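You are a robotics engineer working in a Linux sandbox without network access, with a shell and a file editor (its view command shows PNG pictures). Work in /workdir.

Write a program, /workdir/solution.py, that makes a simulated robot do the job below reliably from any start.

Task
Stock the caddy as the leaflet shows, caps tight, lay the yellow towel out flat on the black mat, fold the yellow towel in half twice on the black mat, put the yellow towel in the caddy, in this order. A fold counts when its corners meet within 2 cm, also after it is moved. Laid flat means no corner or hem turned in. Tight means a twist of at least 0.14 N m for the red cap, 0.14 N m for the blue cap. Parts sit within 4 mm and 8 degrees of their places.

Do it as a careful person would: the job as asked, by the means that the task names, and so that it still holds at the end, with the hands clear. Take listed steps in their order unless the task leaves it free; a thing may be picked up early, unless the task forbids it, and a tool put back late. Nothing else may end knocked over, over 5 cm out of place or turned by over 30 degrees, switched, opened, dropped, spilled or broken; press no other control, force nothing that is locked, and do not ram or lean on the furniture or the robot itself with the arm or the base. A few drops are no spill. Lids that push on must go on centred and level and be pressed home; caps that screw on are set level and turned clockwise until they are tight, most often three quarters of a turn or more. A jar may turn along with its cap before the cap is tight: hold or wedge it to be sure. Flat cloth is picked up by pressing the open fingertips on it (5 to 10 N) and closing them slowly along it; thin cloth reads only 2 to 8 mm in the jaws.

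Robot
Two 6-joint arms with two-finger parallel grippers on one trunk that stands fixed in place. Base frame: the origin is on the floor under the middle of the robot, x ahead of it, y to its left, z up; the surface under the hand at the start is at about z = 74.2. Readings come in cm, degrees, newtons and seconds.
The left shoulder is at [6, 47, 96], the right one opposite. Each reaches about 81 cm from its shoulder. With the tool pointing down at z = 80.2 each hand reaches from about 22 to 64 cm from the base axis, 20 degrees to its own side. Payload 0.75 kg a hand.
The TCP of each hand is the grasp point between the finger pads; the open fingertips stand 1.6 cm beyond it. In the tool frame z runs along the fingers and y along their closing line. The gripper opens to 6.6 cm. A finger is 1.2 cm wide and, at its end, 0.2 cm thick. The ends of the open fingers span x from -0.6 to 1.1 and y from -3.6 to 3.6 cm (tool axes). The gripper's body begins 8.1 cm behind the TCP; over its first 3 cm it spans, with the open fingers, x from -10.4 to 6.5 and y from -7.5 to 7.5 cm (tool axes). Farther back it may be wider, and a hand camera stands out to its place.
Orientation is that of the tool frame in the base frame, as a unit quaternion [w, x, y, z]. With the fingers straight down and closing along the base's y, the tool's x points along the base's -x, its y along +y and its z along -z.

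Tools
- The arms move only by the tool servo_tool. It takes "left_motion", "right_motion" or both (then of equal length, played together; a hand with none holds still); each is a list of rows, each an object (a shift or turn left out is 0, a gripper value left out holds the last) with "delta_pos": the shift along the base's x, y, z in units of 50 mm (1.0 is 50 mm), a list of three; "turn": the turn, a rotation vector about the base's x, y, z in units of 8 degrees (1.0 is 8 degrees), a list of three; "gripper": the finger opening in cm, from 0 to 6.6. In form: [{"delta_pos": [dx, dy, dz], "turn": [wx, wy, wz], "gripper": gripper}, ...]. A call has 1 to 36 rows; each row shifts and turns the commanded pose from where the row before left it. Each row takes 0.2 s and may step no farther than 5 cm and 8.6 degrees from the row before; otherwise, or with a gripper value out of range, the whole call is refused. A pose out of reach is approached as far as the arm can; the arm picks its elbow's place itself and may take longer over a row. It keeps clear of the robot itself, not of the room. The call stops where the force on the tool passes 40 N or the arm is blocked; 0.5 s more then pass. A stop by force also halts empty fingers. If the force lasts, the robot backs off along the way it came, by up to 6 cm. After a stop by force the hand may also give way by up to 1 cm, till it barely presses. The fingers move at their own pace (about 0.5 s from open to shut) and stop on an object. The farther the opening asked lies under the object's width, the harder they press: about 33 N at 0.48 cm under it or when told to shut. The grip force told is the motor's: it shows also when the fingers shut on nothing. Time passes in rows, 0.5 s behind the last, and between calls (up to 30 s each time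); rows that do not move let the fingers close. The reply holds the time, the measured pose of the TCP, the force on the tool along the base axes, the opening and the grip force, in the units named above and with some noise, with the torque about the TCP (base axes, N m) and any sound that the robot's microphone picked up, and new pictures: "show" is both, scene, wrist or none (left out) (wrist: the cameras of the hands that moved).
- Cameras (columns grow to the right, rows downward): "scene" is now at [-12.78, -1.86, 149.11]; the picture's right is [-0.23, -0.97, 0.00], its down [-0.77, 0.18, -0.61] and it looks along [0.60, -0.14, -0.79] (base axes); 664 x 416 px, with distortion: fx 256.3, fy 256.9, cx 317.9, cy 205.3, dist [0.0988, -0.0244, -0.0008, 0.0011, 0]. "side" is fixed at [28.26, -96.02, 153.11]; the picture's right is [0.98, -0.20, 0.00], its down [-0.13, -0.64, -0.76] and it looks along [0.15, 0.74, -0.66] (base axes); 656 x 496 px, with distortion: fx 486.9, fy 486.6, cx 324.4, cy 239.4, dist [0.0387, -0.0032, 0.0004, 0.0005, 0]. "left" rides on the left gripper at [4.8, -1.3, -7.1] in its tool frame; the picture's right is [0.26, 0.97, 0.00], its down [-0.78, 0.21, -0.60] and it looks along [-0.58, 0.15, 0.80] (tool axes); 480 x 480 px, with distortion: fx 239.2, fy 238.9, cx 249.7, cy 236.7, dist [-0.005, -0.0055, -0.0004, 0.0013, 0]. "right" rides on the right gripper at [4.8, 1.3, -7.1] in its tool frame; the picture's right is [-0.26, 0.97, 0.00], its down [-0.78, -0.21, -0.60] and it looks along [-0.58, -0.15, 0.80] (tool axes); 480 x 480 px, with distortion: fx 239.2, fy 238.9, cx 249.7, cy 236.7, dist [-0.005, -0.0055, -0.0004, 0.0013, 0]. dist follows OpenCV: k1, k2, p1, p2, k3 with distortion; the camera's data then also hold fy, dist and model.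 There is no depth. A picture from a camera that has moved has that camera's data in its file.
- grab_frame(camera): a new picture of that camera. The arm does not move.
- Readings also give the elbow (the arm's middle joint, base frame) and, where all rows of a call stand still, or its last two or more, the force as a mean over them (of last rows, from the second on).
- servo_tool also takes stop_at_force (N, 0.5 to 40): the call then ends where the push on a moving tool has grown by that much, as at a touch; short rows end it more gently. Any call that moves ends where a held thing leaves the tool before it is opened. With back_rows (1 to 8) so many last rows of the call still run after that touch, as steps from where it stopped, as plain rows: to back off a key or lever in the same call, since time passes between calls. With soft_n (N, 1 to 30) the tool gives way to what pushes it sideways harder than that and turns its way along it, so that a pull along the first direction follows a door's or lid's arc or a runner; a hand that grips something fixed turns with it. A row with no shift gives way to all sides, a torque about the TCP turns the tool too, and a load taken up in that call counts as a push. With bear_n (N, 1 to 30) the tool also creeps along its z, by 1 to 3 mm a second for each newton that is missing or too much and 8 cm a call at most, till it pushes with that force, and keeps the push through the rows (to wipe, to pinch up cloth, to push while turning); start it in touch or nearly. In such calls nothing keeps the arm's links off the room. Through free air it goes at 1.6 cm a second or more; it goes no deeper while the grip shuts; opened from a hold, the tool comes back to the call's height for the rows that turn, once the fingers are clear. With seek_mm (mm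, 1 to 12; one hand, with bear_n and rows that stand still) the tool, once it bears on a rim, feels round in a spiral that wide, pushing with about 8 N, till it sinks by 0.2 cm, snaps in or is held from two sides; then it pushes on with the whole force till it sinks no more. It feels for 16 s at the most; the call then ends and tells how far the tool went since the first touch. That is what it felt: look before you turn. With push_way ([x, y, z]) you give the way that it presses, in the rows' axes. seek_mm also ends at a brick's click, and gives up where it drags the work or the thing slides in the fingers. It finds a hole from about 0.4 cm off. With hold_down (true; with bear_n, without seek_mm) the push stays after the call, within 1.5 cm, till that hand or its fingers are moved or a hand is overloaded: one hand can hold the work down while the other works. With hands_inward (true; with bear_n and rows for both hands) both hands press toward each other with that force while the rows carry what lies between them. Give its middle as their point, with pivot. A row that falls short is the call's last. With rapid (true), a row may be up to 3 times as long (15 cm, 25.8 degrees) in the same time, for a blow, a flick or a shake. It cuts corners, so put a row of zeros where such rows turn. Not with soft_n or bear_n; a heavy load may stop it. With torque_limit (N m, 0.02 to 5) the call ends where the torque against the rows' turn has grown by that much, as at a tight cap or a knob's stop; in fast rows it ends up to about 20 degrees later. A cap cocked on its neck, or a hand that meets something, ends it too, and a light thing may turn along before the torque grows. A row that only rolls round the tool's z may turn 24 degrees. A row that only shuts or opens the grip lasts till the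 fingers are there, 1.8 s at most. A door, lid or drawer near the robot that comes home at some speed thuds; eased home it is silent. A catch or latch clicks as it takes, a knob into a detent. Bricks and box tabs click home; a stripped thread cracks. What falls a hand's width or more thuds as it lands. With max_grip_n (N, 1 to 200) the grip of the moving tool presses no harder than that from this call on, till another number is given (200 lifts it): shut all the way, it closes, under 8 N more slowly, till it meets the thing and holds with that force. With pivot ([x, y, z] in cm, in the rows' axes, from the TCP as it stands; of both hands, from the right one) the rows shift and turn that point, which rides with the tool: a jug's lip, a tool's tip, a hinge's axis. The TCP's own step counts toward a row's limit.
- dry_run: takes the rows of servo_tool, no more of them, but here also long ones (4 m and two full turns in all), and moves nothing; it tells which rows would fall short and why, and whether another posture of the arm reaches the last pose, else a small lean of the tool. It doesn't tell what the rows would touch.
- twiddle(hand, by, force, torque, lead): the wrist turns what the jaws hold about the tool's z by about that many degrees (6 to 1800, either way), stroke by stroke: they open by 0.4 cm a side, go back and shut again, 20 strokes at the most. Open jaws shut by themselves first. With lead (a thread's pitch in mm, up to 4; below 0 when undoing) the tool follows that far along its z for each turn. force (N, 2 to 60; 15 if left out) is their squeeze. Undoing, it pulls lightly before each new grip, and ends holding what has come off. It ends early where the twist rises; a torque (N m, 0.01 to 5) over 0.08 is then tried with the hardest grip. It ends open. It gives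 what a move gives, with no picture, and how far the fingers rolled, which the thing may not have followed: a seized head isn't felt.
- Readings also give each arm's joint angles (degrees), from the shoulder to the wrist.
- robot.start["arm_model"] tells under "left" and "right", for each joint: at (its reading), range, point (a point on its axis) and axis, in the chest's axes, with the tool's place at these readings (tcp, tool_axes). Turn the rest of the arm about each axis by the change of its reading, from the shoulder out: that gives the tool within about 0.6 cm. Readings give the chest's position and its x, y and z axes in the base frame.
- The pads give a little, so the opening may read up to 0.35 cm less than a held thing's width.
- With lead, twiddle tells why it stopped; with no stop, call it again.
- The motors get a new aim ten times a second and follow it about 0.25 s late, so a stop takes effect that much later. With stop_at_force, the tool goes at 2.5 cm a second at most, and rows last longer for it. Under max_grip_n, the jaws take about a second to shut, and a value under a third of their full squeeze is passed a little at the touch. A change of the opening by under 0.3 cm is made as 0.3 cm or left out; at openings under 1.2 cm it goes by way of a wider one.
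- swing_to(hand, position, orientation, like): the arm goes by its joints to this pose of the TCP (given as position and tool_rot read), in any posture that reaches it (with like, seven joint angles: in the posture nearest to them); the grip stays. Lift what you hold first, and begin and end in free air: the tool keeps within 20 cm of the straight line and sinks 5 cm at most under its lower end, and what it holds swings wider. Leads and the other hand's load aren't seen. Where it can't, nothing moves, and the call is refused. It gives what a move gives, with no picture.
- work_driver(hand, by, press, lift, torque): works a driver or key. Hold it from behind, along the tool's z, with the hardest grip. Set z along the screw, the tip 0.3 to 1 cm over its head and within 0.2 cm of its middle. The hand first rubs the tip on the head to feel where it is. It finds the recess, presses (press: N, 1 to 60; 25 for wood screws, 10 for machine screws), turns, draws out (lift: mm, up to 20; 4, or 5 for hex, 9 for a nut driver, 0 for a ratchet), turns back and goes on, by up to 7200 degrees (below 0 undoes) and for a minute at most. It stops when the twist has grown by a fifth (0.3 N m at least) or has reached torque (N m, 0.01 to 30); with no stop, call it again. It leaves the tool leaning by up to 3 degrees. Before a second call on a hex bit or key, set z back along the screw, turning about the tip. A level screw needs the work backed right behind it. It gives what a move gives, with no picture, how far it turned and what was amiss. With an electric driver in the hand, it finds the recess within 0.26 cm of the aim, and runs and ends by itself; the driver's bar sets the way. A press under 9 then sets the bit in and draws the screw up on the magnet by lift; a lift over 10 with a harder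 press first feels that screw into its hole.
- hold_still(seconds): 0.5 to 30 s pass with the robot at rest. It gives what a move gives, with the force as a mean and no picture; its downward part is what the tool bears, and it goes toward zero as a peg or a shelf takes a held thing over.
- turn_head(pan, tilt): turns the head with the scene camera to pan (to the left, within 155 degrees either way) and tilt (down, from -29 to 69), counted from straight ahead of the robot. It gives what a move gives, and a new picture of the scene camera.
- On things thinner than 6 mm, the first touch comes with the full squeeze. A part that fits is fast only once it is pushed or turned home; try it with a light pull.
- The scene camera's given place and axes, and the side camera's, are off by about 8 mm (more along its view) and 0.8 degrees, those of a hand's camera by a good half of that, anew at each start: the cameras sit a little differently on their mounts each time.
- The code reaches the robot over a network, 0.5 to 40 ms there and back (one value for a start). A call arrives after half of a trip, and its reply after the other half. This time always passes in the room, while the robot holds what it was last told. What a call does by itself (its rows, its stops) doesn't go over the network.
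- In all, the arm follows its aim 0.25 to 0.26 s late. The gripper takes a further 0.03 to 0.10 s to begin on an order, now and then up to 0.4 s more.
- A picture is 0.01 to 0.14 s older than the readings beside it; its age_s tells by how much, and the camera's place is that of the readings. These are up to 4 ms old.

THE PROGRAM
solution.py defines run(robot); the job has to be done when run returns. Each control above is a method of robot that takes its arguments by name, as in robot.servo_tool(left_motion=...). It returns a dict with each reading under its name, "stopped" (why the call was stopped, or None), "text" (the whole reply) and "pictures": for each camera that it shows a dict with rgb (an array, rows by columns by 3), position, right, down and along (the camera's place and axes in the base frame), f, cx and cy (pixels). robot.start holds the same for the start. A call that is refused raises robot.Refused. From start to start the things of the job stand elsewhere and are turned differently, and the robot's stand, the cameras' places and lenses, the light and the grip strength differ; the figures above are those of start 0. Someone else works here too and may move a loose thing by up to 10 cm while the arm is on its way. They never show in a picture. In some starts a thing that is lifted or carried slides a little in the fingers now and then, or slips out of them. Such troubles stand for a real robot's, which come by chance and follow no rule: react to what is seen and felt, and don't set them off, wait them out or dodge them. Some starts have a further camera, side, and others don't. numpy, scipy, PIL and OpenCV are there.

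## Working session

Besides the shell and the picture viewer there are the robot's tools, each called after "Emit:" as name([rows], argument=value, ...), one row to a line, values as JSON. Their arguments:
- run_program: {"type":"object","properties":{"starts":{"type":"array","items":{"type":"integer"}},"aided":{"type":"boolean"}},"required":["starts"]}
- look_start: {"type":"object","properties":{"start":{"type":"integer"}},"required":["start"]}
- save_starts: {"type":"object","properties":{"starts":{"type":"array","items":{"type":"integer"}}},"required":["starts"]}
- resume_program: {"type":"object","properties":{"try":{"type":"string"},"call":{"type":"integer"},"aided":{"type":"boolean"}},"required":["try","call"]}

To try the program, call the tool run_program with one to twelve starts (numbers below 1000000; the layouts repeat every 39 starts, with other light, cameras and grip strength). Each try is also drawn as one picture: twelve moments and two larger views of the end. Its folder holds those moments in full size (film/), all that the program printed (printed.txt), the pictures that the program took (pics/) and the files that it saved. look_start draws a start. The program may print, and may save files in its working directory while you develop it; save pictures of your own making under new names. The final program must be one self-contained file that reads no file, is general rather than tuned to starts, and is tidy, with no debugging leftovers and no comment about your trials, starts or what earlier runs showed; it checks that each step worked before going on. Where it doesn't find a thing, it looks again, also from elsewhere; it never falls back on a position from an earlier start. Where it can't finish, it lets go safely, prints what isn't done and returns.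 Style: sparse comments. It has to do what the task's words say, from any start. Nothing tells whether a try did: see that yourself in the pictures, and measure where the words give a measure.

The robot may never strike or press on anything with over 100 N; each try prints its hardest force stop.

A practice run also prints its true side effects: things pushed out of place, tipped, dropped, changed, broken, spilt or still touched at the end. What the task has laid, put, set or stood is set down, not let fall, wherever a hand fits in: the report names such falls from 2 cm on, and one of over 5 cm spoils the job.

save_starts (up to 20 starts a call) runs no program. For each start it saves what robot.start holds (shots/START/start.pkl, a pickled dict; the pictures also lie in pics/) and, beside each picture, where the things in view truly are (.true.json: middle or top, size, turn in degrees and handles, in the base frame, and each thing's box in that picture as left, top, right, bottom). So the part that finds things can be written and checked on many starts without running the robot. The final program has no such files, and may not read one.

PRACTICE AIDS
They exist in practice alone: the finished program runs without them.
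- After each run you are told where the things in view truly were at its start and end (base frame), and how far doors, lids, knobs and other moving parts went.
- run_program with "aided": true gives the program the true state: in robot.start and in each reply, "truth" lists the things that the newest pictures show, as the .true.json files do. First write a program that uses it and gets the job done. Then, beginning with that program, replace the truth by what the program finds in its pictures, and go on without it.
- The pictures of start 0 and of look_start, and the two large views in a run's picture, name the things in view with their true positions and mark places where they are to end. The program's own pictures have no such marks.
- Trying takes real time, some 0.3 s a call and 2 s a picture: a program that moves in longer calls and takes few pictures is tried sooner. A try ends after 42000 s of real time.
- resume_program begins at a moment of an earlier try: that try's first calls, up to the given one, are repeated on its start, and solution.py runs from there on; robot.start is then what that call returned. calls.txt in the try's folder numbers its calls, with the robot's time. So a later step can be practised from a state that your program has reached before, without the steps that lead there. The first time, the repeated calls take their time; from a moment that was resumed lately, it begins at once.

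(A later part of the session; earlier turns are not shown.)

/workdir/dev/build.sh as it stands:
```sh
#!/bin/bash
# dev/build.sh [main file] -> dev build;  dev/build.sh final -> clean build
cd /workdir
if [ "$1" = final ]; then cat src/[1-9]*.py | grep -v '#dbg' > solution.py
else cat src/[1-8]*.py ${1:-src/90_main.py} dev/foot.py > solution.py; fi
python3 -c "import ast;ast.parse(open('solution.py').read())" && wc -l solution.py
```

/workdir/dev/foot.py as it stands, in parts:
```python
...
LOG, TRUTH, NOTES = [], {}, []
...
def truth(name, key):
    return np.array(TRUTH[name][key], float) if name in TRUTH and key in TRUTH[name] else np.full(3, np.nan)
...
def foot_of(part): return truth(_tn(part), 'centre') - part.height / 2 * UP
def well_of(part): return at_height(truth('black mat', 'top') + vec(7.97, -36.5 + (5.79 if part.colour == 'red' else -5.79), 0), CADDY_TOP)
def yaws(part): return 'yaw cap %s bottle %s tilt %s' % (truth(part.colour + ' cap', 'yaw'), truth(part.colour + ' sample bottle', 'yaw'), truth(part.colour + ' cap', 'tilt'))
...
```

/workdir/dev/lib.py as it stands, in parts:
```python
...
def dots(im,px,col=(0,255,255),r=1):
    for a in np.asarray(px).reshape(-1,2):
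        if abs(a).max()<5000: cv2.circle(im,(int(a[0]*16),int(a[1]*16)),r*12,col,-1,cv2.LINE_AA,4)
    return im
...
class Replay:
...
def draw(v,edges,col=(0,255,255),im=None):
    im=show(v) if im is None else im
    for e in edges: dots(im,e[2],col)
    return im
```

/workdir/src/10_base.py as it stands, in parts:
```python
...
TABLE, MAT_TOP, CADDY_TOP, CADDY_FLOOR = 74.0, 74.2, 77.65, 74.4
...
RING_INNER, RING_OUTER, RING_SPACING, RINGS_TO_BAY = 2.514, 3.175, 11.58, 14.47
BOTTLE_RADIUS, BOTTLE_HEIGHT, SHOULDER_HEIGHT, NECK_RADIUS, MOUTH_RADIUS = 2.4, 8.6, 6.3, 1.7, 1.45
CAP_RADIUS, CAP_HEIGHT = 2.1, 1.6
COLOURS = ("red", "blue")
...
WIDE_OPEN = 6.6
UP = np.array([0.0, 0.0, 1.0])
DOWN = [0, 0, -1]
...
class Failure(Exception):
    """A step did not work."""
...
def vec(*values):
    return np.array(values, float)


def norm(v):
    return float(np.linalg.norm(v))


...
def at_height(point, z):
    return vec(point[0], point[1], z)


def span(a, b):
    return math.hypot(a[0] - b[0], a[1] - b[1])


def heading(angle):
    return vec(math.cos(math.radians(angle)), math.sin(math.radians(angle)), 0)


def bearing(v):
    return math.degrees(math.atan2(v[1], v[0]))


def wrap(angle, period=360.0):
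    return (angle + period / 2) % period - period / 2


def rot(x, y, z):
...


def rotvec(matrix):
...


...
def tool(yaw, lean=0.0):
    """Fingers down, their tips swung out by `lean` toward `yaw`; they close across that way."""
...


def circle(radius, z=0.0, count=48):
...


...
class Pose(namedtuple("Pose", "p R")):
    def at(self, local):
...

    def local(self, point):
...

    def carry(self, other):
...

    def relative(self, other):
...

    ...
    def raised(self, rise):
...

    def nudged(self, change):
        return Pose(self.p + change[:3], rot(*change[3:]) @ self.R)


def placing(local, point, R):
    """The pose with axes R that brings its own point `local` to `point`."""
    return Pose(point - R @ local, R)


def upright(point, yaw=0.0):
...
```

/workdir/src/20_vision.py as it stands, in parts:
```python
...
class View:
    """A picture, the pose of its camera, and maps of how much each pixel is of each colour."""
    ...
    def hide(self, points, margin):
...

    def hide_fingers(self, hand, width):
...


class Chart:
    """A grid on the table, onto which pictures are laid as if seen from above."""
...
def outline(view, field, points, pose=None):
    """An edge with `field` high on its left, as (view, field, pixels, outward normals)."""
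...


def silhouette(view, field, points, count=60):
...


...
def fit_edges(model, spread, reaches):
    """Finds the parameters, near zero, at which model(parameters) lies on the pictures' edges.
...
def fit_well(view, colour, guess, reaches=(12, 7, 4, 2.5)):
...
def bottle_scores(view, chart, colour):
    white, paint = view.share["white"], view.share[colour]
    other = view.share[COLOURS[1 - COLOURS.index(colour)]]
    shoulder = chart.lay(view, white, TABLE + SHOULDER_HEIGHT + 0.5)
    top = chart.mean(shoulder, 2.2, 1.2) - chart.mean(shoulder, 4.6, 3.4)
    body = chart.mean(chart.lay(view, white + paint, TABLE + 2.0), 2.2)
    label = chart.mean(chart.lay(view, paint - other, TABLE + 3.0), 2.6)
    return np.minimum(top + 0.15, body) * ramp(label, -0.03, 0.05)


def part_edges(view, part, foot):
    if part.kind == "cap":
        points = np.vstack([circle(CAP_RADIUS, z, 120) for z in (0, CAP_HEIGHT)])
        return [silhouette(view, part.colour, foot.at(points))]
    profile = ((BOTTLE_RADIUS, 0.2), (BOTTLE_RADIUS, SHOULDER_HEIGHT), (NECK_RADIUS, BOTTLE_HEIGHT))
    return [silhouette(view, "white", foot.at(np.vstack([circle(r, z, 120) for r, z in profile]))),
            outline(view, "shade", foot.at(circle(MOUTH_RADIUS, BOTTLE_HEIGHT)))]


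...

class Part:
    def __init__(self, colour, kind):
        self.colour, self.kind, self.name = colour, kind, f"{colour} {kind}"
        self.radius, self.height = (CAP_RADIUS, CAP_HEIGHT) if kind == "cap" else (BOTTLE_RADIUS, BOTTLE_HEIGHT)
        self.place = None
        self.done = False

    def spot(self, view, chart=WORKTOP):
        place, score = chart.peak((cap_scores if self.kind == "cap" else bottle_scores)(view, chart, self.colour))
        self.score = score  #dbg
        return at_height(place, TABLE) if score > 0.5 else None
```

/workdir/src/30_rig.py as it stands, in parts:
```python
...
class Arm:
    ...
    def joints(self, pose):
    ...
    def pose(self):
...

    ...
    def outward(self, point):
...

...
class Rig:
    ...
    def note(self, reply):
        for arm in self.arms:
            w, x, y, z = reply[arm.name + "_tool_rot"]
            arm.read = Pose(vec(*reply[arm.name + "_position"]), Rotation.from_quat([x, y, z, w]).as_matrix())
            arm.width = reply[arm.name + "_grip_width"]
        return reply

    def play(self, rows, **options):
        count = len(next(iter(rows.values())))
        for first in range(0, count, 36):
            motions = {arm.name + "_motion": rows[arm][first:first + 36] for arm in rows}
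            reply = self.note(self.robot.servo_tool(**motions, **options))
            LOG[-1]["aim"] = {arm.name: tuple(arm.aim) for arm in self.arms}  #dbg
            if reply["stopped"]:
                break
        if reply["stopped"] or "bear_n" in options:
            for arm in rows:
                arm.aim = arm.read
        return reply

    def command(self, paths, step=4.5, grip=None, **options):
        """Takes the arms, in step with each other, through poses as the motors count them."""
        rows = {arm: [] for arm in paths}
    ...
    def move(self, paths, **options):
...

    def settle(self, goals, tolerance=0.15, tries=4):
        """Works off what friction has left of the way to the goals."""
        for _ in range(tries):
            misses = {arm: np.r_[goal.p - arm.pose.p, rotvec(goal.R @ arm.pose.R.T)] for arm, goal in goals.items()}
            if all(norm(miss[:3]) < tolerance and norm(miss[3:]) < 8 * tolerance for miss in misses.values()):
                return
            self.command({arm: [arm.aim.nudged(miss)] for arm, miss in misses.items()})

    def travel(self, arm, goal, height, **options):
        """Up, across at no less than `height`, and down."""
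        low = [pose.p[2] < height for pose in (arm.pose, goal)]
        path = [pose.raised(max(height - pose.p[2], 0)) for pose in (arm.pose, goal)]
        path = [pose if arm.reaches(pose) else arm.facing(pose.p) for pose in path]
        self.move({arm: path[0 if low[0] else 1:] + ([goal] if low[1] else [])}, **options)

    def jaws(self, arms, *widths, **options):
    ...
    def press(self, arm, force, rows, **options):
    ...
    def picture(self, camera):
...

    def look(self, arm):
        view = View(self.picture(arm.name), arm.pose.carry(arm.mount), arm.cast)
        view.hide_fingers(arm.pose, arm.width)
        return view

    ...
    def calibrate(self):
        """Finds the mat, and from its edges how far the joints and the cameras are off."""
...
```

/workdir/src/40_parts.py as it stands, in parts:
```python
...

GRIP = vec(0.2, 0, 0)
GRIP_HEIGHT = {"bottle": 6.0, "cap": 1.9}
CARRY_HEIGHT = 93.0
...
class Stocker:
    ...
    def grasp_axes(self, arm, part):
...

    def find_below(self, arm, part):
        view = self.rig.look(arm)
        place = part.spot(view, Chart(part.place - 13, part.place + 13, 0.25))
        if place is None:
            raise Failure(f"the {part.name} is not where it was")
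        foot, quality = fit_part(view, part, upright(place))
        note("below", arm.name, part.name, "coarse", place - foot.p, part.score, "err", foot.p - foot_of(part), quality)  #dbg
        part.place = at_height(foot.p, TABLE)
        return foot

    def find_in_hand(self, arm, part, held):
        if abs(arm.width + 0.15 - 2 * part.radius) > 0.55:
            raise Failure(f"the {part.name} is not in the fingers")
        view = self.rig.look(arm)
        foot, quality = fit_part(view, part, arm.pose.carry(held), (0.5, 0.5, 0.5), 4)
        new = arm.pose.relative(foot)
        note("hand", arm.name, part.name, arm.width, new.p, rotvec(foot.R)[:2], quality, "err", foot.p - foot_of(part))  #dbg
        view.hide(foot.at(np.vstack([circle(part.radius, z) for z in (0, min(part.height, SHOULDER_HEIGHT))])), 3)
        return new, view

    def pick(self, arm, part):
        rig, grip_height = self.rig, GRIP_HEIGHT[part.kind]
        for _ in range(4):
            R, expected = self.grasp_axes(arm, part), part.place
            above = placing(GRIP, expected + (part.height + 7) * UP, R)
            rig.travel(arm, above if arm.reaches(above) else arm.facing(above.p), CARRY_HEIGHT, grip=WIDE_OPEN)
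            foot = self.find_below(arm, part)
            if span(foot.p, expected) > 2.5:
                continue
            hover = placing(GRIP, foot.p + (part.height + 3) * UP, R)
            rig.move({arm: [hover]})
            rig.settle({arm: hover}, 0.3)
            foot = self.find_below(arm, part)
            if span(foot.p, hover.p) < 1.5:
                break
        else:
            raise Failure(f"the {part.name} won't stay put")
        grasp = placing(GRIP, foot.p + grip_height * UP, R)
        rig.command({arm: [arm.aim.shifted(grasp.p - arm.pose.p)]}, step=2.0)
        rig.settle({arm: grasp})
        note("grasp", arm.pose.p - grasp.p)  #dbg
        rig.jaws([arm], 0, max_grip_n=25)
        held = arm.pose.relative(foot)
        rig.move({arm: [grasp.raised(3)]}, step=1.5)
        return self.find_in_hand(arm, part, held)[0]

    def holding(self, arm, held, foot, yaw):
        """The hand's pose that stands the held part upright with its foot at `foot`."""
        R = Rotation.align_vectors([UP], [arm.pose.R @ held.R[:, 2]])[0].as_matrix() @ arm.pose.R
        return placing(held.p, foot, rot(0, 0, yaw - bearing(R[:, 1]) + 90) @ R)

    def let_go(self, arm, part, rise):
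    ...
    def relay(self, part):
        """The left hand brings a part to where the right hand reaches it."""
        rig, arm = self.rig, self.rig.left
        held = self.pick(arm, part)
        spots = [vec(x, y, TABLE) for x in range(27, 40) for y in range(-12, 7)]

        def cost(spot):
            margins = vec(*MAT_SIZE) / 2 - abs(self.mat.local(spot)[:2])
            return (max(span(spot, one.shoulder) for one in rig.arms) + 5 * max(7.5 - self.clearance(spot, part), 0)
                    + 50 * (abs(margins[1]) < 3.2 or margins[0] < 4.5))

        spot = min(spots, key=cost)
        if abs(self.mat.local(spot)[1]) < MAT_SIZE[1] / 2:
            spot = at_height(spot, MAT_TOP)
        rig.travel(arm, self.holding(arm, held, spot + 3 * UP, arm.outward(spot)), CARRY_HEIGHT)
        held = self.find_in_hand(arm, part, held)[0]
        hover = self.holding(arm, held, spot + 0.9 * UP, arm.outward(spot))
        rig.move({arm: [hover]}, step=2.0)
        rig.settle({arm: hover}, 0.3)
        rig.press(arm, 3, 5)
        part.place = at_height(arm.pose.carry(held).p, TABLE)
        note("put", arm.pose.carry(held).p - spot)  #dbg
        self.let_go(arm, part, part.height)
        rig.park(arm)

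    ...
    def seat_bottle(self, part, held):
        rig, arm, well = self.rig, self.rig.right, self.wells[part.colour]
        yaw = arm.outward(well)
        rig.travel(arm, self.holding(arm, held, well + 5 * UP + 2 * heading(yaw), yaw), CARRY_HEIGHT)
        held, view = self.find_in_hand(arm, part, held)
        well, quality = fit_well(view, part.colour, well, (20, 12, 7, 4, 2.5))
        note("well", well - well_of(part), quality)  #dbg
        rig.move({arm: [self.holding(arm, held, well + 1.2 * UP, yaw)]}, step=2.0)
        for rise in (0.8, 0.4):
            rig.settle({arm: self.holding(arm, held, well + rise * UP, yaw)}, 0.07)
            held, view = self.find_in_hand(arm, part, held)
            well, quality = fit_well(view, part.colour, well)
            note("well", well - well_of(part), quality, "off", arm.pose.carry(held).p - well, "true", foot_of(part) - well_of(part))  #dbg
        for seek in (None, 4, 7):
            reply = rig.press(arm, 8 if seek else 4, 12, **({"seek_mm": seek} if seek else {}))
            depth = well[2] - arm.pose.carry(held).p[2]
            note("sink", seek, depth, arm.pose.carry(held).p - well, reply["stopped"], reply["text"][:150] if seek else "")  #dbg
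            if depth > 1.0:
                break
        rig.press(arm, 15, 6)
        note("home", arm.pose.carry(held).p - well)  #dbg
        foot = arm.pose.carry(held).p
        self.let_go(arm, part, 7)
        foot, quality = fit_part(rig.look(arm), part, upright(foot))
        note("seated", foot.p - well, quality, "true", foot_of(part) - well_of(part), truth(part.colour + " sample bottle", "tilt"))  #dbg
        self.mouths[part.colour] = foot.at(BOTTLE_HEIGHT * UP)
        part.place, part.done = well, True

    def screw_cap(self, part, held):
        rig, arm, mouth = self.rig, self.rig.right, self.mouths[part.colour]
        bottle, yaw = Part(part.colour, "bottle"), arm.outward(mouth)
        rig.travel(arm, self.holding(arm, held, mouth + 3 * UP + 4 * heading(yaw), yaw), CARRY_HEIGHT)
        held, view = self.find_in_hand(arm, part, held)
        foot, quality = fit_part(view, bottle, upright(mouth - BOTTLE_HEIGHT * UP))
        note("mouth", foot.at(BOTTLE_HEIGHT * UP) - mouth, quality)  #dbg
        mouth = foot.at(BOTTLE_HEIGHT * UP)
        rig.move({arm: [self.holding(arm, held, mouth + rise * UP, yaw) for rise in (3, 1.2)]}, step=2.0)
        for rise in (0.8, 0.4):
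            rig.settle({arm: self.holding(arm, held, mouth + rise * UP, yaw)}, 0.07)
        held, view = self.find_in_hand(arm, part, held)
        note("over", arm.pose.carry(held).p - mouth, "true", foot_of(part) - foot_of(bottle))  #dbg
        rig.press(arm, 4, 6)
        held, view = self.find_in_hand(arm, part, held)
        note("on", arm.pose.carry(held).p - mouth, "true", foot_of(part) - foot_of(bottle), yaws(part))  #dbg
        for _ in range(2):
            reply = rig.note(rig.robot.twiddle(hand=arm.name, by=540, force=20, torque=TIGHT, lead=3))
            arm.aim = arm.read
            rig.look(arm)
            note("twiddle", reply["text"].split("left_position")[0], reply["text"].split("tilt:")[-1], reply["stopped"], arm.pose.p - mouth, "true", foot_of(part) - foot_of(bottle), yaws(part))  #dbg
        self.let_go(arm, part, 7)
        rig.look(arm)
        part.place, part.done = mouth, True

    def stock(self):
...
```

View /workdir/v/a.png

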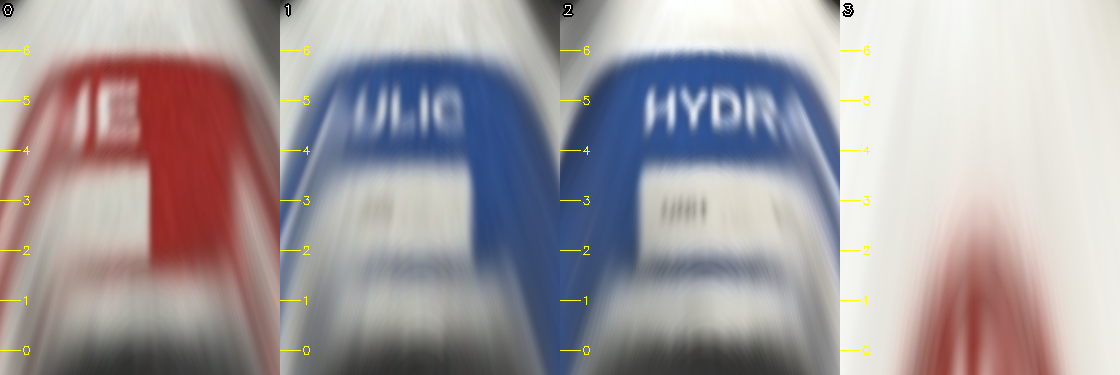

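```bash
cd /workdir; python3 - <<'EOF'
import re
def sub(f,a,b,new):
    s=open(f).read(); i=s.index(a); j=s.index(b,i) if b else len(s); open(f,'w').write(s[:i]+new+s[j:])
def rep(f,a,b):
    s=open(f).read(); assert a in s,a; open(f,'w').write(s.replace(a,b))
open('dev/ed.py','w').write('''def sub(f,a,b,new):
    s=open(f).read(); i=s.index(a); j=s.index(b,i) if b else len(s); open(f,'w').write(s[:i]+new+s[j:])
def rep(f,a,b):
    s=open(f).read(); assert a in s,a; open(f,'w').write(s.replace(a,b))
B,V,G,P,C,M=['/workdir/src/'+n+'.py' for n in('10_base','20_vision','30_rig','40_parts','50_cloth','90_main')]
''')
B,V,G,P='src/10_base.py','src/20_vision.py','src/30_rig.py','src/40_parts.py'
rep(B,'''BOTTLE_RADIUS, BOTTLE_HEIGHT, SHOULDER_HEIGHT, NECK_RADIUS, MOUTH_RADIUS = 2.4, 8.6, 6.3, 1.7, 1.45
''','''BOTTLE_RADIUS, NECK_RADIUS, MOUTH_RADIUS = 2.4, 1.7, 1.45
BOTTLE_HEIGHT, SHOULDER_HEIGHT, LABEL_HEIGHT = 8.6, 6.3, 5.85
''')
rep(B,'''        return Pose(self.p + change[:3], rot(*change[3:]) @ self.R)
''','''        return Pose(self.p + change[:3], rot(*change[3:]) @ self.R)

    def to(self, other):
        return np.r_[other.p - self.p, rotvec(other.R @ self.R.T)]
''')
sub(V,'def part_edges','class Part','''def part_edges(view, part, foot, facing=None):
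    """`facing` is the bearing, in the part's own frame, of the side on which its label shows."""
    if part.kind == "cap":
        points = np.vstack([circle(CAP_RADIUS, z, 120) for z in (0, CAP_HEIGHT)])
        return [silhouette(view, part.colour, foot.at(points))]
    profile = ((BOTTLE_RADIUS, 0.2), (BOTTLE_RADIUS, SHOULDER_HEIGHT), (NECK_RADIUS, BOTTLE_HEIGHT))
    edges = [silhouette(view, "white", foot.at(np.vstack([circle(r, z, 120) for r, z in profile]))),
             outline(view, "shade", foot.at(circle(MOUTH_RADIUS, BOTTLE_HEIGHT)))]
    if facing is not None:
        band = [BOTTLE_RADIUS * heading(facing + a) + LABEL_HEIGHT * UP for a in np.linspace(40, -40, 24)]
        edges.append(outline(view, part.colour, foot.at(band)))
    return edges


def fit_part(view, part, guess, spread=(0.8, 0.8, 0.3, 0.05, 0.05), reach=0.8):
    """The pose of a part's foot, from its outline. `spread`: shifts and tilts along the guess's axes."""
    pivot = min(part.height, SHOULDER_HEIGHT) * UP
    camera = guess.local(view.pose.p)
    facing = bearing(camera) if span(camera, pivot) > 3.8 else None

    def foot(x):
        return guess.carry(placing(pivot, pivot + x[:3], rot(x[3], x[4], 0)))

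    reaches = [max(view.K[0, 0] / norm(camera - pivot) * reach * k, 2.5) for k in (1, 0.6, 0.35, 0.18, 0.08)]
    x, quality = fit_edges(lambda x: part_edges(view, part, foot(x), facing), spread, reaches)
    return foot(x), quality


''')
rep(V,'TABLE + 3.0), 2.6)','TABLE + 2.5), 2.8)')
sub(G,'        if reply["stopped"] or "bear_n" in options:','        return reply','''        for arm in rows:
            if reply["stopped"]:
                arm.aim = arm.read
            elif "bear_n" in options:
                arm.aim = Pose(at_height(arm.aim.p, arm.read.p[2]), arm.aim.R)
''')
sub(G,'    def settle(','    def travel(','''    def steer(self, goals, **options):
        """Moves by what is left of the way, so that the lag from joint friction drops out."""
        return self.command({arm: [arm.aim.nudged(arm.pose.to(goal))] for arm, goal in goals.items()}, **options)

    def descend(self, goals, *rises):
        for rise in rises:
            self.steer({arm: goal.raised(rise) for arm, goal in goals.items()}, step=2.0)

    def settle(self, goals, tolerance, tries=3):
        for _ in range(tries):
            if max(norm(goal.p - arm.pose.p) for arm, goal in goals.items()) > tolerance:
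                self.steer(goals)

''')
rep(G,'''([goal] if low[1] else [])}, **options)
''','''([goal] if low[1] else []) + [goal]}, **options)
        arm.aim = arm.aim.nudged(0.5 * arm.aim.to(arm.read))
''')
rep(G,'''    def look(self, arm):
        view = View(self.picture(arm.name), arm.pose.carry(arm.mount), arm.cast)
        view.hide_fingers(arm.pose, arm.width)
''','''    def look(self, arm, hide_fingers=True):
        view = View(self.picture(arm.name), arm.pose.carry(arm.mount), arm.cast)
        if hide_fingers:
            view.hide_fingers(arm.pose, arm.width)
''')
rep(P,'GRIP = vec(0.2, 0, 0)','GRIP = vec(0.15, 0, 0)')
sub(P,'    def find_below','    def holding','''    def find_in_hand(self, arm, part, held):
        """The part's pose in the tool frame, and the picture, with the hand and the part hidden."""
        if abs(arm.width + 0.15 - 2 * part.radius) > 0.55:
            raise Failure(f"the {part.name} is not in the fingers")
        view, spread = self.rig.look(arm, hide_fingers=False), (0.4, 0.15, 0.4, 1, 4)
        guess = arm.pose.carry(held)
        foot, quality = fit_part(view, part, guess, spread, 0.15)
        q0 = quality  #dbg
        if quality < 0.8:
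            pivot = GRIP_HEIGHT[part.kind] * UP
            for drop, tilt in ((0, 0), (0.6, 0), (1.2, 0), (0.3, 12), (0.3, -12)):
                slid = guess.carry(placing(pivot, pivot - drop * UP, rot(0, tilt, 0)))
                other, better = fit_part(view, part, slid, spread, 0.5)
                if better > quality + 0.1:
                    foot, quality = other, better
        note("hand", arm.name, part.name, arm.width, arm.pose.relative(foot).p, rotvec(foot.R.T @ upright(foot.p, bearing(foot.R[:, 0])).R)[:2], q0, quality, "err", foot.p - foot_of(part))  #dbg
        view.hide_fingers(arm.pose, arm.width)
        view.hide(foot.at(np.vstack([circle(part.radius, z) for z in (0, min(part.height, SHOULDER_HEIGHT))])), 3)
        return arm.pose.relative(foot), view

    def pick(self, arm, part):
        rig = self.rig
        for _ in range(4):
            R, expected = self.grasp_axes(arm, part), part.place
            above = placing(vec(-2.5, 0, 0), expected + (part.height + 6) * UP, R)
            rig.travel(arm, above if arm.reaches(above) else arm.facing(above.p), CARRY_HEIGHT, grip=WIDE_OPEN)
            view = rig.look(arm)
            part.place = part.spot(view, Chart(expected - 13, expected + 13, 0.25))
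            if part.place is None:
                raise Failure(f"the {part.name} is not where it was")
            foot, quality = fit_part(view, part, upright(part.place))
            note("above", arm.name, part.name, "coarse", part.place - foot.p, part.score, "err", foot.p - foot_of(part), quality)  #dbg
            if span(foot.p, expected) > 2.5:
                continue
            rig.descend({arm: placing(GRIP, foot.p, R)}, part.height + 2.8)
            foot, quality = fit_part(rig.look(arm), part, upright(foot.p, bearing(R[:, 0])), reach=0.5)
            note("hover", foot.p - foot_of(part), quality)  #dbg
            if quality > 0.55:
                break
        else:
            raise Failure(f"the {part.name} won't stay put")
        grasp = placing(GRIP, foot.p + GRIP_HEIGHT[part.kind] * UP, R)
        rig.descend({arm: grasp}, 1.0, 0.0)
        note("grasp", arm.pose.to(grasp))  #dbg
        rig.settle({arm: grasp}, 0.25)
        rig.jaws([arm], 0, max_grip_n=25)
        held = arm.pose.relative(foot)
        held = Pose(held.p * vec(1, 0, 1), held.R)
        rig.move({arm: [grasp.raised(3)]}, step=1.5)
        return self.find_in_hand(arm, part, held)[0]

''')
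sub(P,'        hover = self.holding(arm, held, spot + 0.9','        part.place = at','''        rig.descend({arm: self.holding(arm, held, spot, arm.outward(spot))}, 1.0, -0.1)
''')
sub(P,'        rig.move({arm: [self.holding(arm, held, well + 1.2','        foot = arm.pose.carry(held).p','''        rig.descend({arm: self.holding(arm, held, well, yaw)}, 3.2, 2.0)
        held, view = self.find_in_hand(arm, part, held)
        well, quality = fit_well(view, part.colour, well, (6, 4, 2.5))
        note("well", well - well_of(part), quality, "off", arm.pose.carry(held).p - well, "true", foot_of(part) - well_of(part))  #dbg
        goal = {arm: self.holding(arm, held, well, yaw)}
        for rise in (1.1, 0.3, -0.6):
            rig.descend(goal, rise)
            note("down", rise, arm.pose.carry(held).p - well, rotvec(goal[arm].R @ arm.pose.R.T), LOG[-1]["reply"]["right_ft_force"])  #dbg
        for seek in (4, 7):
            if well[2] - arm.pose.carry(held).p[2] < 0.35:
                reply = rig.press(arm, 8, 12, seek_mm=seek)
                note("seek", seek, arm.pose.carry(held).p - well, reply["stopped"])  #dbg
        rig.move({arm: [self.holding(arm, held, at_height(arm.pose.carry(held).p, CADDY_FLOOR - 0.3), yaw)]}, step=0.8) if 0 else None  #dbg
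        rig.command({arm: [arm.aim.raised(CADDY_FLOOR - 0.3 - arm.pose.carry(held).p[2])]}, step=0.8)
        note("home", arm.pose.carry(held).p - well, LOG[-1]["reply"]["right_ft_force"])  #dbg
''')
sub(P,'        rig.move({arm: [self.holding(arm, held, mouth + rise','        self.let_go(arm, part, 7)\n        rig.look','''        goal = {arm: self.holding(arm, held, mouth, yaw)}
        for rise in (2.2, 1.1, 0.3, -0.5):
            rig.descend(goal, rise)
            note("down", rise, arm.pose.carry(held).p - mouth, rotvec(goal[arm].R @ arm.pose.R.T), LOG[-1]["reply"]["right_ft_force"])  #dbg
        rig.press(arm, 6, 4)
        held, view = self.find_in_hand(arm, part, held)
        note("on", arm.pose.carry(held).p - mouth, "true", foot_of(part) - foot_of(bottle), yaws(part))  #dbg
        experiment(self, arm, part, held, mouth, bottle)  #dbg
''')
EOF
cat > dev/m_cap.py <<'EOF'
def experiment(self, arm, part, held, mouth, bottle):
    rig = self.rig
    def roll(angle, **o):
        n = math.ceil(abs(angle) / 8.4); axis = arm.aim.R[:, 2]
        arm.aim = Pose(arm.aim.p, rot(*(axis * angle)) @ arm.aim.R)
        r = rig.play({arm: [{"turn": (axis * angle / n / 8).tolist()}] * n}, **o)
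        rig.picture(arm.name)
        rel = wrap(truth(part.colour + ' cap', 'yaw') - truth(part.colour + ' sample bottle', 'yaw'))
        note("roll", angle, o.get("bear_n"), o.get("torque_limit"), "q6 %.0f" % arm.joints(arm.read)[5], "T", r["right_torque"][2], "F", r["right_ft_force"], "w", arm.width, "z", arm.pose.p - mouth, "rel", float(rel), yaws(part), foot_of(part) - foot_of(bottle), foot_of(bottle) - well_of(part), r["clock"], (r["stopped"] or "")[:70])
    def regrip():
        rig.jaws([arm], 5.8)
        goal = Pose(mouth + (GRIP_HEIGHT["cap"] - 0.9) * UP, tool(arm.outward(mouth) + 160))
        back = 160 + arm.joints(arm.aim)[5]
        rig.command({arm: [Pose(arm.aim.p + 0.3 * UP, rot(0, 0, back / 2) @ arm.aim.R), Pose(arm.aim.p + 0.3 * UP, rot(0, 0, back) @ arm.aim.R)]})
        goal = Pose(goal.p, tool(bearing(arm.pose.R[:, 1]) - 90))
        rig.settle({arm: goal}, 0.15)
        rig.jaws([arm], 0, max_grip_n=200)
        note("regrip", arm.width, arm.pose.to(goal), LOG[-1]["reply"]["right_finger_force"])
    rig.jaws([arm], 0, max_grip_n=200)
    for a in (50, 50, 50): roll(a, bear_n=6, push_way=DOWN)
    regrip()
    for f in (6, 6, 12, 18, 24, 30): roll(50, bear_n=f, push_way=DOWN)
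    regrip()
    for f, t in ((20, 0.15), (20, 0.2), (28, 0.2), (28, 0.3)): roll(70, bear_n=f, push_way=DOWN, torque_limit=t)
def run(robot):
    rig = Rig(robot)
    mat = rig.calibrate()
    s = Stocker(rig, mat); s.parts = s.parts[::2]; s.stock()
EOF
dev/build.sh dev/m_cap.py; cat > dev/t10.py <<'EOF'
exec(open('/workdir/dev/lib.py').read())
R=Replay('007_start33'); s=Stocker(R.rig,R.mat)
for c,h,ns in(('red','left',(30,32)),('red','right',(50,52,58,63)),('blue','right',(102,104,110,115))):
    p=Part(c,'bottle'); arm=getattr(R.rig,h); held=Pose(vec(0.1,0,5.9),np.diag([1.,-1,-1]))
    for n in ns:
        R.seek(n); held,v=s.find_in_hand(arm,p,held)
v=R.view(104); arm=R.rig.right; im=draw(v,part_edges(v,p,arm.pose.carry(held),0))
for e in part_edges(v,p,arm.pose.carry(held),0)[2:]: dots(im,e[2]+e[3]*5,(0,0,255))
cv2.imwrite('v/a.png',im)
EOF
python3 dev/t10.py
```

```text
855 solution.py
1 hand left red bottle 4.67 [0.03 -0.04 5.99] [-0.98 1.65] 0.91 0.91 err [-0.07 -0.13 -0.04]
2 hand left red bottle 4.67 [0.03 -0.05 5.99] [-0.85 -0.31] 0.91 0.91 err [0.06 -0.13 0.13]
3 hand right red bottle 4.69 [0.21 0.02 5.71] [1.55 3.28] 0.92 0.92 err [0.02 -0.02 0.06]
4 hand right red bottle 4.69 [0.21 0.01 5.74] [2.19 0.91] 0.61 0.61 err [0.41 0.39 -0.04]
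5 hand right red bottle 4.69 [0.21 0.01 5.74] [3.75 6.99] 0.75 0.75 err [-0.07 0.38 0.05]
6 hand right red bottle 4.69 [0.20 0.02 5.73] [4.11 10.57] 0.79 0.79 err [-0.39 0.39 0.11]
7 hand right blue bottle 4.67 [0.02 -0.00 5.69] [0.36 2.37] 0.92 0.92 err [0.18 0.01 -0.01]
8 hand right blue bottle 4.67 [0.02 0.01 5.69] [0.06 1.80] 0.70 0.70 err [0.44 0.16 -0.02]
9 hand right blue bottle 4.67 [0.01 0.01 5.69] [1.34 0.75] 0.68 0.68 err [0.52 0.31 -0.01]
10 hand right blue bottle 4.67 [0.00 0.02 5.68] [-0.19 0.29] 0.74 0.74 err [0.53 0.17 0.03]
```

Emit:
run_program(starts=[10,5,7], aided=true)

```text
start 10: the program ran to its end; ended at 161 s after 131 calls; force stops 1, the hardest at 42 N; side effects: none; picture: runs/008_start10/film.png
truly, at the start (base frame, cm): red sample bottle middle [35.8, 30.6, 78.3], turned -122.0 degrees; blue sample bottle middle [26.2, 40.3, 78.3], turned 93.0 degrees; red cap middle [39.5, 40.9, 74.8], turned 38.0 degrees; blue cap middle [34.9, 22.8, 74.8], turned 152.0 degrees; yellow towel middle [56.1, 29.8, 76.0], its own corners [[50.7, 27.7, 74.1], [54.9, 18.0, 74.1], [56.7, 20.4, 75.0], [50.5, 41.0, 74.1]], 20% lying open; black mat top [44.5, -8.0, 74.2], turned -90.0 degrees; caddy top [38.0, -44.5, 74.4], turned -90.0 degrees
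truly, at the end (base frame, cm): red sample bottle middle [52.7, -38.7, 78.7], turned 97.0 degrees; blue sample bottle middle [26.2, 40.3, 78.3], turned 93.0 degrees; red cap middle [52.7, -38.7, 82.9], turned 154.0 degrees; blue cap middle [34.9, 22.8, 74.8], turned 152.0 degrees; yellow towel middle [56.1, 29.8, 76.0], its own corners [[50.7, 27.7, 74.1], [54.9, 18.0, 74.1], [56.7, 20.4, 75.0], [50.5, 41.0, 74.1]], 20% lying open; black mat top [44.5, -8.0, 74.2], turned -90.0 degrees; caddy top [38.0, -44.4, 74.4], turned -90.0 degrees; caddy middle [41.5, -44.5, 75.8], turned -90.0 degrees

start 5: the program ran to its end; ended at 168 s after 132 calls; force stops 1, the hardest at 40 N; side effects: none; picture: runs/008_start5/film.png
truly, at the start (base frame, cm): red sample bottle middle [30.6, 12.4, 78.3], turned 79.0 degrees; blue sample bottle middle [36.7, 20.4, 78.3], turned -44.0 degrees; red cap middle [39.5, 11.3, 74.8], turned -114.0 degrees; blue cap middle [38.3, 32.0, 74.8], turned -3.0 degrees; yellow towel middle [58.5, 22.6, 76.0], its own corners [[52.6, 23.1, 74.1], [54.1, 11.5, 74.1], [55.0, 14.3, 77.4], [60.0, 36.5, 74.1]], 21% lying open; black mat top [44.5, -18.0, 74.2], turned -90.0 degrees; caddy top [38.0, -54.5, 74.4], turned -90.0 degrees; caddy middle [41.5, -54.5, 75.8], turned -90.0 degrees
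truly, at the end (base frame, cm): red sample bottle middle [52.5, -48.7, 78.7], turned -11.0 degrees; blue sample bottle middle [36.7, 20.4, 78.3], turned -44.0 degrees; red cap middle [52.5, -48.7, 82.6], turned -88.0 degrees; blue cap middle [38.3, 32.0, 74.8], turned -3.0 degrees; yellow towel middle [58.5, 22.6, 76.0], its own corners [[52.6, 23.1, 74.1], [54.1, 11.5, 74.1], [55.0, 14.3, 77.4], [60.0, 36.5, 74.1]], 21% lying open; black mat top [44.5, -18.0, 74.2], turned -90.0 degrees; caddy top [38.0, -54.4, 74.4], turned -90.0 degrees; caddy middle [41.5, -54.4, 75.8], turned -90.0 degrees

start 7: the program ran to its end; ended at 77 s after 61 calls; force stops 0; side effects: none; picture: runs/008_start7/film.png
truly, at the start (base frame, cm): red sample bottle middle [34.0, 21.8, 78.3], turned -52.0 degrees; blue sample bottle middle [38.0, 33.0, 78.3], turned 41.0 degrees; red cap middle [49.2, 35.0, 74.8], turned 146.0 degrees; blue cap middle [43.6, 23.7, 74.8], turned -166.0 degrees; yellow towel middle [60.9, 28.4, 76.2], its own corners [[54.8, 28.2, 74.1], [56.4, 17.8, 74.1], [58.9, 20.5, 75.8], [63.0, 41.9, 74.1]], 19% lying open; black mat top [49.5, -8.0, 74.2], turned -90.0 degrees; caddy top [43.0, -44.5, 74.4], turned -90.0 degrees
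truly, at the end (base frame, cm): red sample bottle middle [57.6, -38.8, 78.7], turned -121.0 degrees; blue sample bottle middle [38.0, 33.0, 78.3], turned 41.0 degrees; red cap middle [49.0, 25.4, 74.8], turned 144.0 degrees; blue cap middle [43.6, 23.7, 74.8], turned -166.0 degrees; yellow towel middle [60.9, 28.4, 76.2], its own corners [[54.8, 28.2, 74.1], [56.4, 17.8, 74.1], [58.9, 20.5, 75.8], [63.0, 41.9, 74.1]], 19% lying open; black mat top [49.5, -8.0, 74.2], turned -90.0 degrees; caddy top [43.0, -44.5, 74.4], turned -90.0 degrees; lab forms box middle [89.0, 37.0, 78.5], turned -82.0 degrees; caddy middle [46.5, -44.5, 75.8], turned -90.0 degrees
held = self.fetch(part)
  File "solution.py", line 727, in fetch
    self.relay(part)
    ~~~~~~~~~~^^^^^^
  File "solution.py", line 705, in relay
    held = self.pick(arm, part)
  File "solution.py", line 671, in pick
    raise Failure(f"the {part.name} is not where it was")
<run_path>.Failure: the red cap is not where it was
```

```bash
cd /workdir; grep -v survey runs/008_start10/notes.txt | cut -c1-260; for s in 5 7; do echo; grep -E " (cal|down|seek|home|seated|on|roll|regrip|EXC) " runs/008_start$s/notes.txt | cut -c1-260; done
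```

```text
9 mount left [4.68 -0.98 -7.43]
16 mount right [4.32 0.95 -6.91]
16 cal [1.53 -0.77 -0.47 0.34 0.01 1.00 -0.29 -0.92 -0.35 -0.95 0.22 -0.27 1.67 -2.03 -1.21 -0.32 -0.12 -0.04 0.09 -0.91 -0.43] 1.01 [0.53 -0.27 0.00]
19 above left red bottle coarse [-0.41 0.11 0.28] 0.93 err [0.91 -0.16 -0.28] 0.98
21 hover [0.84 -0.11 -0.16] 0.97
23 grasp [0.02 0.04 0.07 0.28 0.26 0.07]
26 hand left red bottle 4.70 [0.08 0.02 5.71] [-0.26 2.09] 0.77 0.77 err [0.71 -0.16 -0.15]
28 hand left red bottle 4.70 [0.08 0.02 5.68] [-0.03 -0.12] 0.90 0.90 err [0.58 -0.14 -0.07]
30 put [0.00 -0.09 -0.08]
35 above right red bottle coarse [0.12 -0.24 -0.03] 0.89 err [0.63 0.15 -0.17] 0.81
37 hover [0.59 0.12 -0.01] 0.79
39 grasp [0.03 -0.10 0.06 0.04 -0.18 -0.30]
42 hand right red bottle 4.66 [0.26 -0.04 5.81] [0.11 3.05] 0.91 0.91 err [0.48 -0.16 0.06]
44 hand right red bottle 4.66 [0.26 -0.04 5.83] [-0.23 -0.05] 0.66 0.66 err [0.46 -0.31 0.09]
44 well [0.43 -0.26 0.17] 1.00
47 hand right red bottle 4.66 [0.27 -0.03 5.82] [0.36 0.75] 0.64 0.64 err [0.42 -0.22 0.08]
47 well [0.43 -0.25 0.10] 1.26 off [-0.18 0.14 1.82] true [-0.17 0.11 1.85]
48 down 1.10 [0.08 0.06 1.28] [-0.22 0.58 -0.01] [11.5, 1.6, -2.2]
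49 down 0.30 [0.26 0.09 1.16] [-0.37 1.14 -0.36] [2.3, 0.7, 1.7]
50 down -0.60 [0.12 0.02 -0.37] [-0.09 0.36 -0.12] [0.6, -0.6, 3.4]
51 home [0.30 0.03 -3.32] [0.8, -0.7, 9.7]
54 seated [0.25 -0.00 -3.41] 0.71 true [0.13 0.01 -3.25] 0.0
57 above left red cap coarse [-0.49 -0.07 0.18] 1.00 err [0.89 -0.18 -0.18] 1.00
59 hover [0.88 -0.18 -0.14] 1.00
61 grasp [-0.03 0.10 0.01 0.12 0.17 -0.11]
64 hand left red cap 4.07 [0.28 0.03 1.88] [-0.07 0.20] 0.98 0.98 err [0.90 -0.16 -0.17]
66 hand left red cap 4.07 [0.30 0.03 1.84] [-0.38 0.79] 0.98 0.98 err [0.56 -0.15 -0.12]
68 put [-0.05 0.01 -0.16]
73 above right red cap coarse [-0.05 -0.03 -0.20] 1.00 err [0.61 0.09 0.00] 0.98
75 hover [0.58 0.07 0.01] 1.00
77 grasp [-0.09 -0.16 -0.06 -0.46 0.19 -0.10]
80 hand right red cap 4.07 [0.43 -0.04 1.91] [0.03 1.12] 0.97 0.97 err [0.64 -0.01 0.04]
82 hand right red cap 4.07 [0.42 -0.05 1.98] [0.09 0.40] 0.97 0.97 err [0.43 -0.22 -0.04]
82 mouth [-0.10 0.03 0.16] 0.69
83 down 2.20 [-0.41 -0.08 0.69] [0.09 -1.78 0.53] [13.7, 1.9, -2.4]
84 down 1.10 [-0.10 0.08 1.12] [-0.05 -0.06 0.07] [13.1, 2.7, -1.6]
85 down 0.30 [0.15 0.07 1.03] [-0.01 0.86 -0.05] [6.4, 0.9, 0.3]
86 down -0.50 [0.20 0.14 0.19] [-0.23 0.84 -0.73] [1.8, 0.3, 4.0]
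88 hand right red cap 4.07 [0.47 -0.06 1.98] [0.53 4.50] 0.97 0.97 err [0.51 -0.22 0.03]
88 on [0.27 0.02 -0.38] true [0.20 0.00 8.30] yaw cap -68.0 bottle 147.0 tilt 4.0
91 roll 50 6 None q6 51 T 0.03 F [1.6, -1.6, 10.0] w 4.07 z [0.77 -0.20 1.32] rel 98.00 yaw cap -118.0 bottle 144.0 tilt 6.0 [0.30 0.00 8.00] [0.23 0.11 -3.15] 110.00 
93 roll 50 6 None q6 100 T 0.12 F [-10.4, -3.2, 12.1] w 4.07 z [0.44 -0.47 1.34] rel 49.00 yaw cap -168.0 bottle 143.0 tilt 4.0 [0.30 -0.10 8.00] [0.23 0.11 -3.15] 111.70 
95 roll 50 6 None q6 150 T 0.12 F [-13.9, -3.4, 6.2] w 4.07 z [0.24 -0.20 1.35] rel -1.00 yaw cap 142.0 bottle 143.0 tilt 2.0 [0.40 0.00 8.00] [0.33 0.11 -3.05] 113.40 
102 regrip 4.11 [0.18 -0.08 0.15 0.08 -0.26 -0.11] 31.20
104 roll 50 6 None q6 -110 T 0.07 F [0.4, 0.4, 12.1] w 4.11 z [0.16 -0.08 0.58] rel -21.00 yaw cap 92.0 bottle 113.0 tilt 2.0 [0.10 -0.10 8.00] [0.23 0.01 -3.25] 129.10 
106 roll 50 6 None q6 -60 T 0.10 F [-4.4, -0.3, 8.1] w 4.11 z [0.11 0.03 0.54] rel -70.00 yaw cap 42.0 bottle 112.0 tilt 1.0 [0.00 0.00 7.90] [0.23 0.01 -3.25] 130.80 
108 roll 50 12 None q6 -9 T 0.02 F [-5.6, -1.8, 11.1] w 4.11 z [0.27 0.06 0.43] rel -122.00 yaw cap -9.0 bottle 113.0 tilt 3.0 [0.20 0.00 7.80] [0.23 0.01 -3.15] 132.50 
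110 roll 50 18 None q6 40 T 0.17 F [-9.1, -3.3, 20.1] w 4.07 z [0.41 -0.25 0.33] rel -165.00 yaw cap -56.0 bottle 109.0 tilt 4.0 [0.20 -0.20 7.80] [0.23 0.01 -3.15] 134.30 
112 roll 50 24 None q6 88 T 0.46 F [-17.1, -5.7, 29.3] w 4.07 z [0.26 -0.68 0.27] rel 165.00 yaw cap -89.0 bottle 106.0 tilt 1.0 [0.10 0.00 7.80] [0.13 0.11 -3.25] 136.00 
114 roll 50 30 None q6 100 T 0.02 F [-2.4, -0.4, 3.6] w 4.07 z [0.05 -0.74 0.28] rel 155.00 yaw cap -99.0 bottle 106.0 tilt 1.0 [0.10 0.00 7.80] [0.13 0.01 -3.25] 137.10 stopped in row 3 (right hand): the force on the tool passed its limit 
119 regrip 4.11 [-0.02 -0.05 -0.05 -0.22 0.23 0.14] 30.90
121 roll 70 20 0.15 q6 -98 T 0.00 F [-3.6, -0.8, 2.2] w 4.07 z [0.15 -0.22 0.27] rel 103.00 yaw cap -158.0 bottle 99.0 tilt 1.0 [0.00 0.00 7.80] [0.23 0.01 -3.25] 151.60 stopped in row 9 (right hand): the torque grew by the amount asked; th
123 roll 70 20 0.20 q6 -80 T -0.01 F [-4.8, -1.3, 1.1] w 4.07 z [0.09 -0.33 0.27] rel 88.00 yaw cap -172.0 bottle 100.0 tilt 1.0 [0.10 0.00 7.70] [0.23 0.01 -3.25] 152.90 stopped in row 4 (right hand): the torque grew by the amount asked; th
125 roll 70 28 0.20 q6 -70 T -0.01 F [-1.8, 0.0, 2.0] w 4.07 z [0.04 -0.33 0.26] rel 78.00 yaw cap 178.0 bottle 100.0 tilt 1.0 [0.10 0.00 7.70] [0.23 0.01 -3.25] 154.10 stopped in row 3 (right hand): the torque grew by the amount asked; th
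127 roll 70 28 0.30 q6 -45 T 0.03 F [-2.8, -1.0, 0.4] w 4.07 z [-0.13 -0.21 0.23] rel 58.00 yaw cap 154.0 bottle 96.0 tilt 0.0 [0.00 0.10 7.70] [0.23 0.01 -3.25] 155.80 stopped in row 5 (right hand): the torque grew by the amount asked; th

16 cal [-2.91 -0.60 -0.74 -0.74 0.47 -0.38 -0.22 0.74 -0.61 -0.65 -0.08 0.21 -0.50 -1.24 1.87 -0.21 -0.62 0.85 -1.00 0.84 3.68] 1.00 [-0.41 -0.60 0.00]
48 down 1.10 [0.16 0.09 1.64] [-0.11 0.72 0.01] [2.4, 0.1, 2.0]
49 down 0.30 [0.02 -0.07 0.44] [0.22 0.15 -0.12] [2.6, 0.8, 3.6]
50 down -0.60 [-0.10 -0.02 -0.61] [0.21 -0.19 -0.13] [-2.3, -0.4, 2.0]
51 home [0.10 0.00 -3.37] [1.5, 1.1, 7.7]
54 seated [0.20 -0.07 -3.51] 0.72 true [0.03 0.01 -3.25] 0.0
85 down 2.20 [-0.17 -0.01 0.95] [-0.25 -1.39 0.15] [12.2, -0.8, -2.7]
86 down 1.10 [-0.03 0.10 1.10] [-0.03 0.10 0.12] [13.3, -1.7, -2.7]
87 down 0.30 [0.12 0.08 0.89] [0.08 0.68 -0.12] [2.1, -0.4, -0.4]
88 down -0.50 [0.19 0.09 0.22] [0.07 0.68 -0.13] [2.0, 0.2, 3.7]
90 on [0.21 0.03 -0.82] true [-0.10 0.10 7.90] yaw cap 158.0 bottle 1.0 tilt 1.0
93 roll 50 6 None q6 47 T 0.05 F [-7.5, -1.2, 7.8] w 4.06 z [0.38 -0.37 1.21] rel 109.00 yaw cap 109.0 bottle 0.0 tilt 1.0 [0.00 -0.10 7.90] [0.13 0.01 -3.25] 114.80 
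95 roll 50 6 None q6 97 T 0.15 F [-10.8, -1.6, 9.7] w 4.06 z [0.05 -0.35 1.10] rel 59.00 yaw cap 58.0 bottle -1.0 tilt 0.0 [0.00 0.00 7.80] [0.13 0.01 -3.25] 116.60 
97 roll 50 6 None q6 147 T 0.02 F [-10.5, -1.2, 10.3] w 4.06 z [-0.10 -0.11 1.05] rel 8.00 yaw cap 7.0 bottle -1.0 tilt 1.0 [0.10 0.00 7.80] [0.23 0.01 -3.25] 118.40 
102 regrip 4.08 [0.01 0.10 -0.04 -0.05 -0.13 -0.03] 32.80
104 roll 50 6 None q6 -111 T 0.12 F [5.0, -0.1, 9.6] w 4.10 z [0.15 -0.11 0.82] rel -36.00 yaw cap -42.0 bottle -6.0 tilt 1.0 [0.00 -0.10 7.80] [0.13 -0.09 -3.25] 131.90 
106 roll 50 6 None q6 -62 T 0.07 F [2.3, 1.2, 9.0] w 4.10 z [0.20 -0.00 0.75] rel -85.00 yaw cap -92.0 bottle -7.0 tilt 0.0 [0.10 0.00 7.70] [0.13 0.01 -3.25] 133.70 
108 roll 50 12 None q6 -11 T 0.06 F [-3.7, -0.6, 10.2] w 4.08 z [0.28 -0.08 0.67] rel -135.00 yaw cap -143.0 bottle -8.0 tilt 1.0 [0.00 -0.10 7.70] [0.23 0.01 -3.25] 135.50 
110 roll 50 18 None q6 39 T 0.08 F [-11.1, -0.5, 18.6] w 4.10 z [0.36 -0.15 0.47] rel 176.00 yaw cap 168.0 bottle -8.0 tilt 2.0 [0.10 -0.10 7.70] [0.23 0.01 -3.25] 137.30 
112 roll 50 24 None q6 89 T 0.14 F [-13.8, 0.7, 25.1] w 4.10 z [0.21 -0.11 0.27] rel 128.00 yaw cap 118.0 bottle -10.0 tilt 0.0 [0.10 0.00 7.60] [0.13 0.01 -3.25] 139.10 
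114 roll 50 30 None q6 113 T -0.05 F [-4.5, 0.5, 3.1] w 4.10 z [0.08 -0.22 0.32] rel 102.00 yaw cap 95.0 bottle -7.0 tilt 0.0 [0.00 0.00 7.60] [0.13 -0.09 -3.25] 140.60 stopped in row 5 (right hand): the force on the tool passed its limit 
120 regrip 4.10 [0.14 0.04 0.06 -0.04 -0.02 -0.05] 32.70
122 roll 70 20 0.15 q6 -93 T 0.07 F [-16.2, 0.8, 20.7] w 4.10 z [0.19 0.11 0.48] rel 45.00 yaw cap 26.0 bottle -19.0 tilt 0.0 [0.00 0.00 7.50] [0.13 0.01 -3.25] 155.00 
124 roll 70 20 0.20 q6 -25 T 0.15 F [-6.6, 0.0, 22.4] w 4.08 z [0.39 -0.05 0.29] rel -26.00 yaw cap -44.0 bottle -18.0 tilt 1.0 [0.00 0.00 7.50] [0.23 0.01 -3.25] 157.40 
126 roll 70 28 0.20 q6 4 T -0.11 F [-3.8, 0.0, 2.9] w 4.06 z [0.78 -0.38 0.39] rel -62.00 yaw cap -81.0 bottle -19.0 tilt 2.0 [0.10 -0.10 7.40] [0.13 -0.09 -3.15] 159.60 stopped in row 5 (right hand): the torque grew by the amount asked; th
128 roll 70 28 0.30 q6 55 T -0.02 F [3.5, -0.5, -4.5] w 0.00 z [1.33 -2.63 -0.73] rel -78.00 yaw cap -88.0 bottle -10.0 tilt 5.0 [-0.10 0.20 7.40] [-0.17 0.21 -3.05] 162.70 stopped in row 7 (right hand): the held thing left the tool; the comma

16 cal [-1.58 -0.93 -0.68 -0.23 0.09 0.63 -0.26 0.72 -0.38 -1.20 -0.11 0.34 1.53 -1.89 -3.85 -0.46 0.18 -0.29 -0.44 1.79 -2.47] 1.00 [-0.08 -0.43 0.00]
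48 down 1.10 [0.12 0.15 1.81] [-0.10 0.58 -0.06] [9.1, 1.4, -0.2]
49 down 0.30 [0.20 0.02 1.11] [-0.00 0.82 -0.18] [-1.0, -0.3, 1.5]
50 down -0.60 [0.12 -0.04 -0.44] [0.13 0.25 0.03] [1.7, 0.9, 2.9]
51 home [0.16 -0.05 -3.45] [-1.3, -0.5, 7.3]
54 seated [0.13 -0.04 -3.41] 0.70 true [0.13 -0.09 -3.25] 0.0
61 EXC Traceback (most recent call last):   File "solution.py", line 850, in run     _run(_Tap(robot))     ~~~~^^^^^^^^^^^^^   File "solution.py", line 814, in run     s = Stocker(rig, mat); s.parts = s.parts[::2]; s.stock()                                    
```

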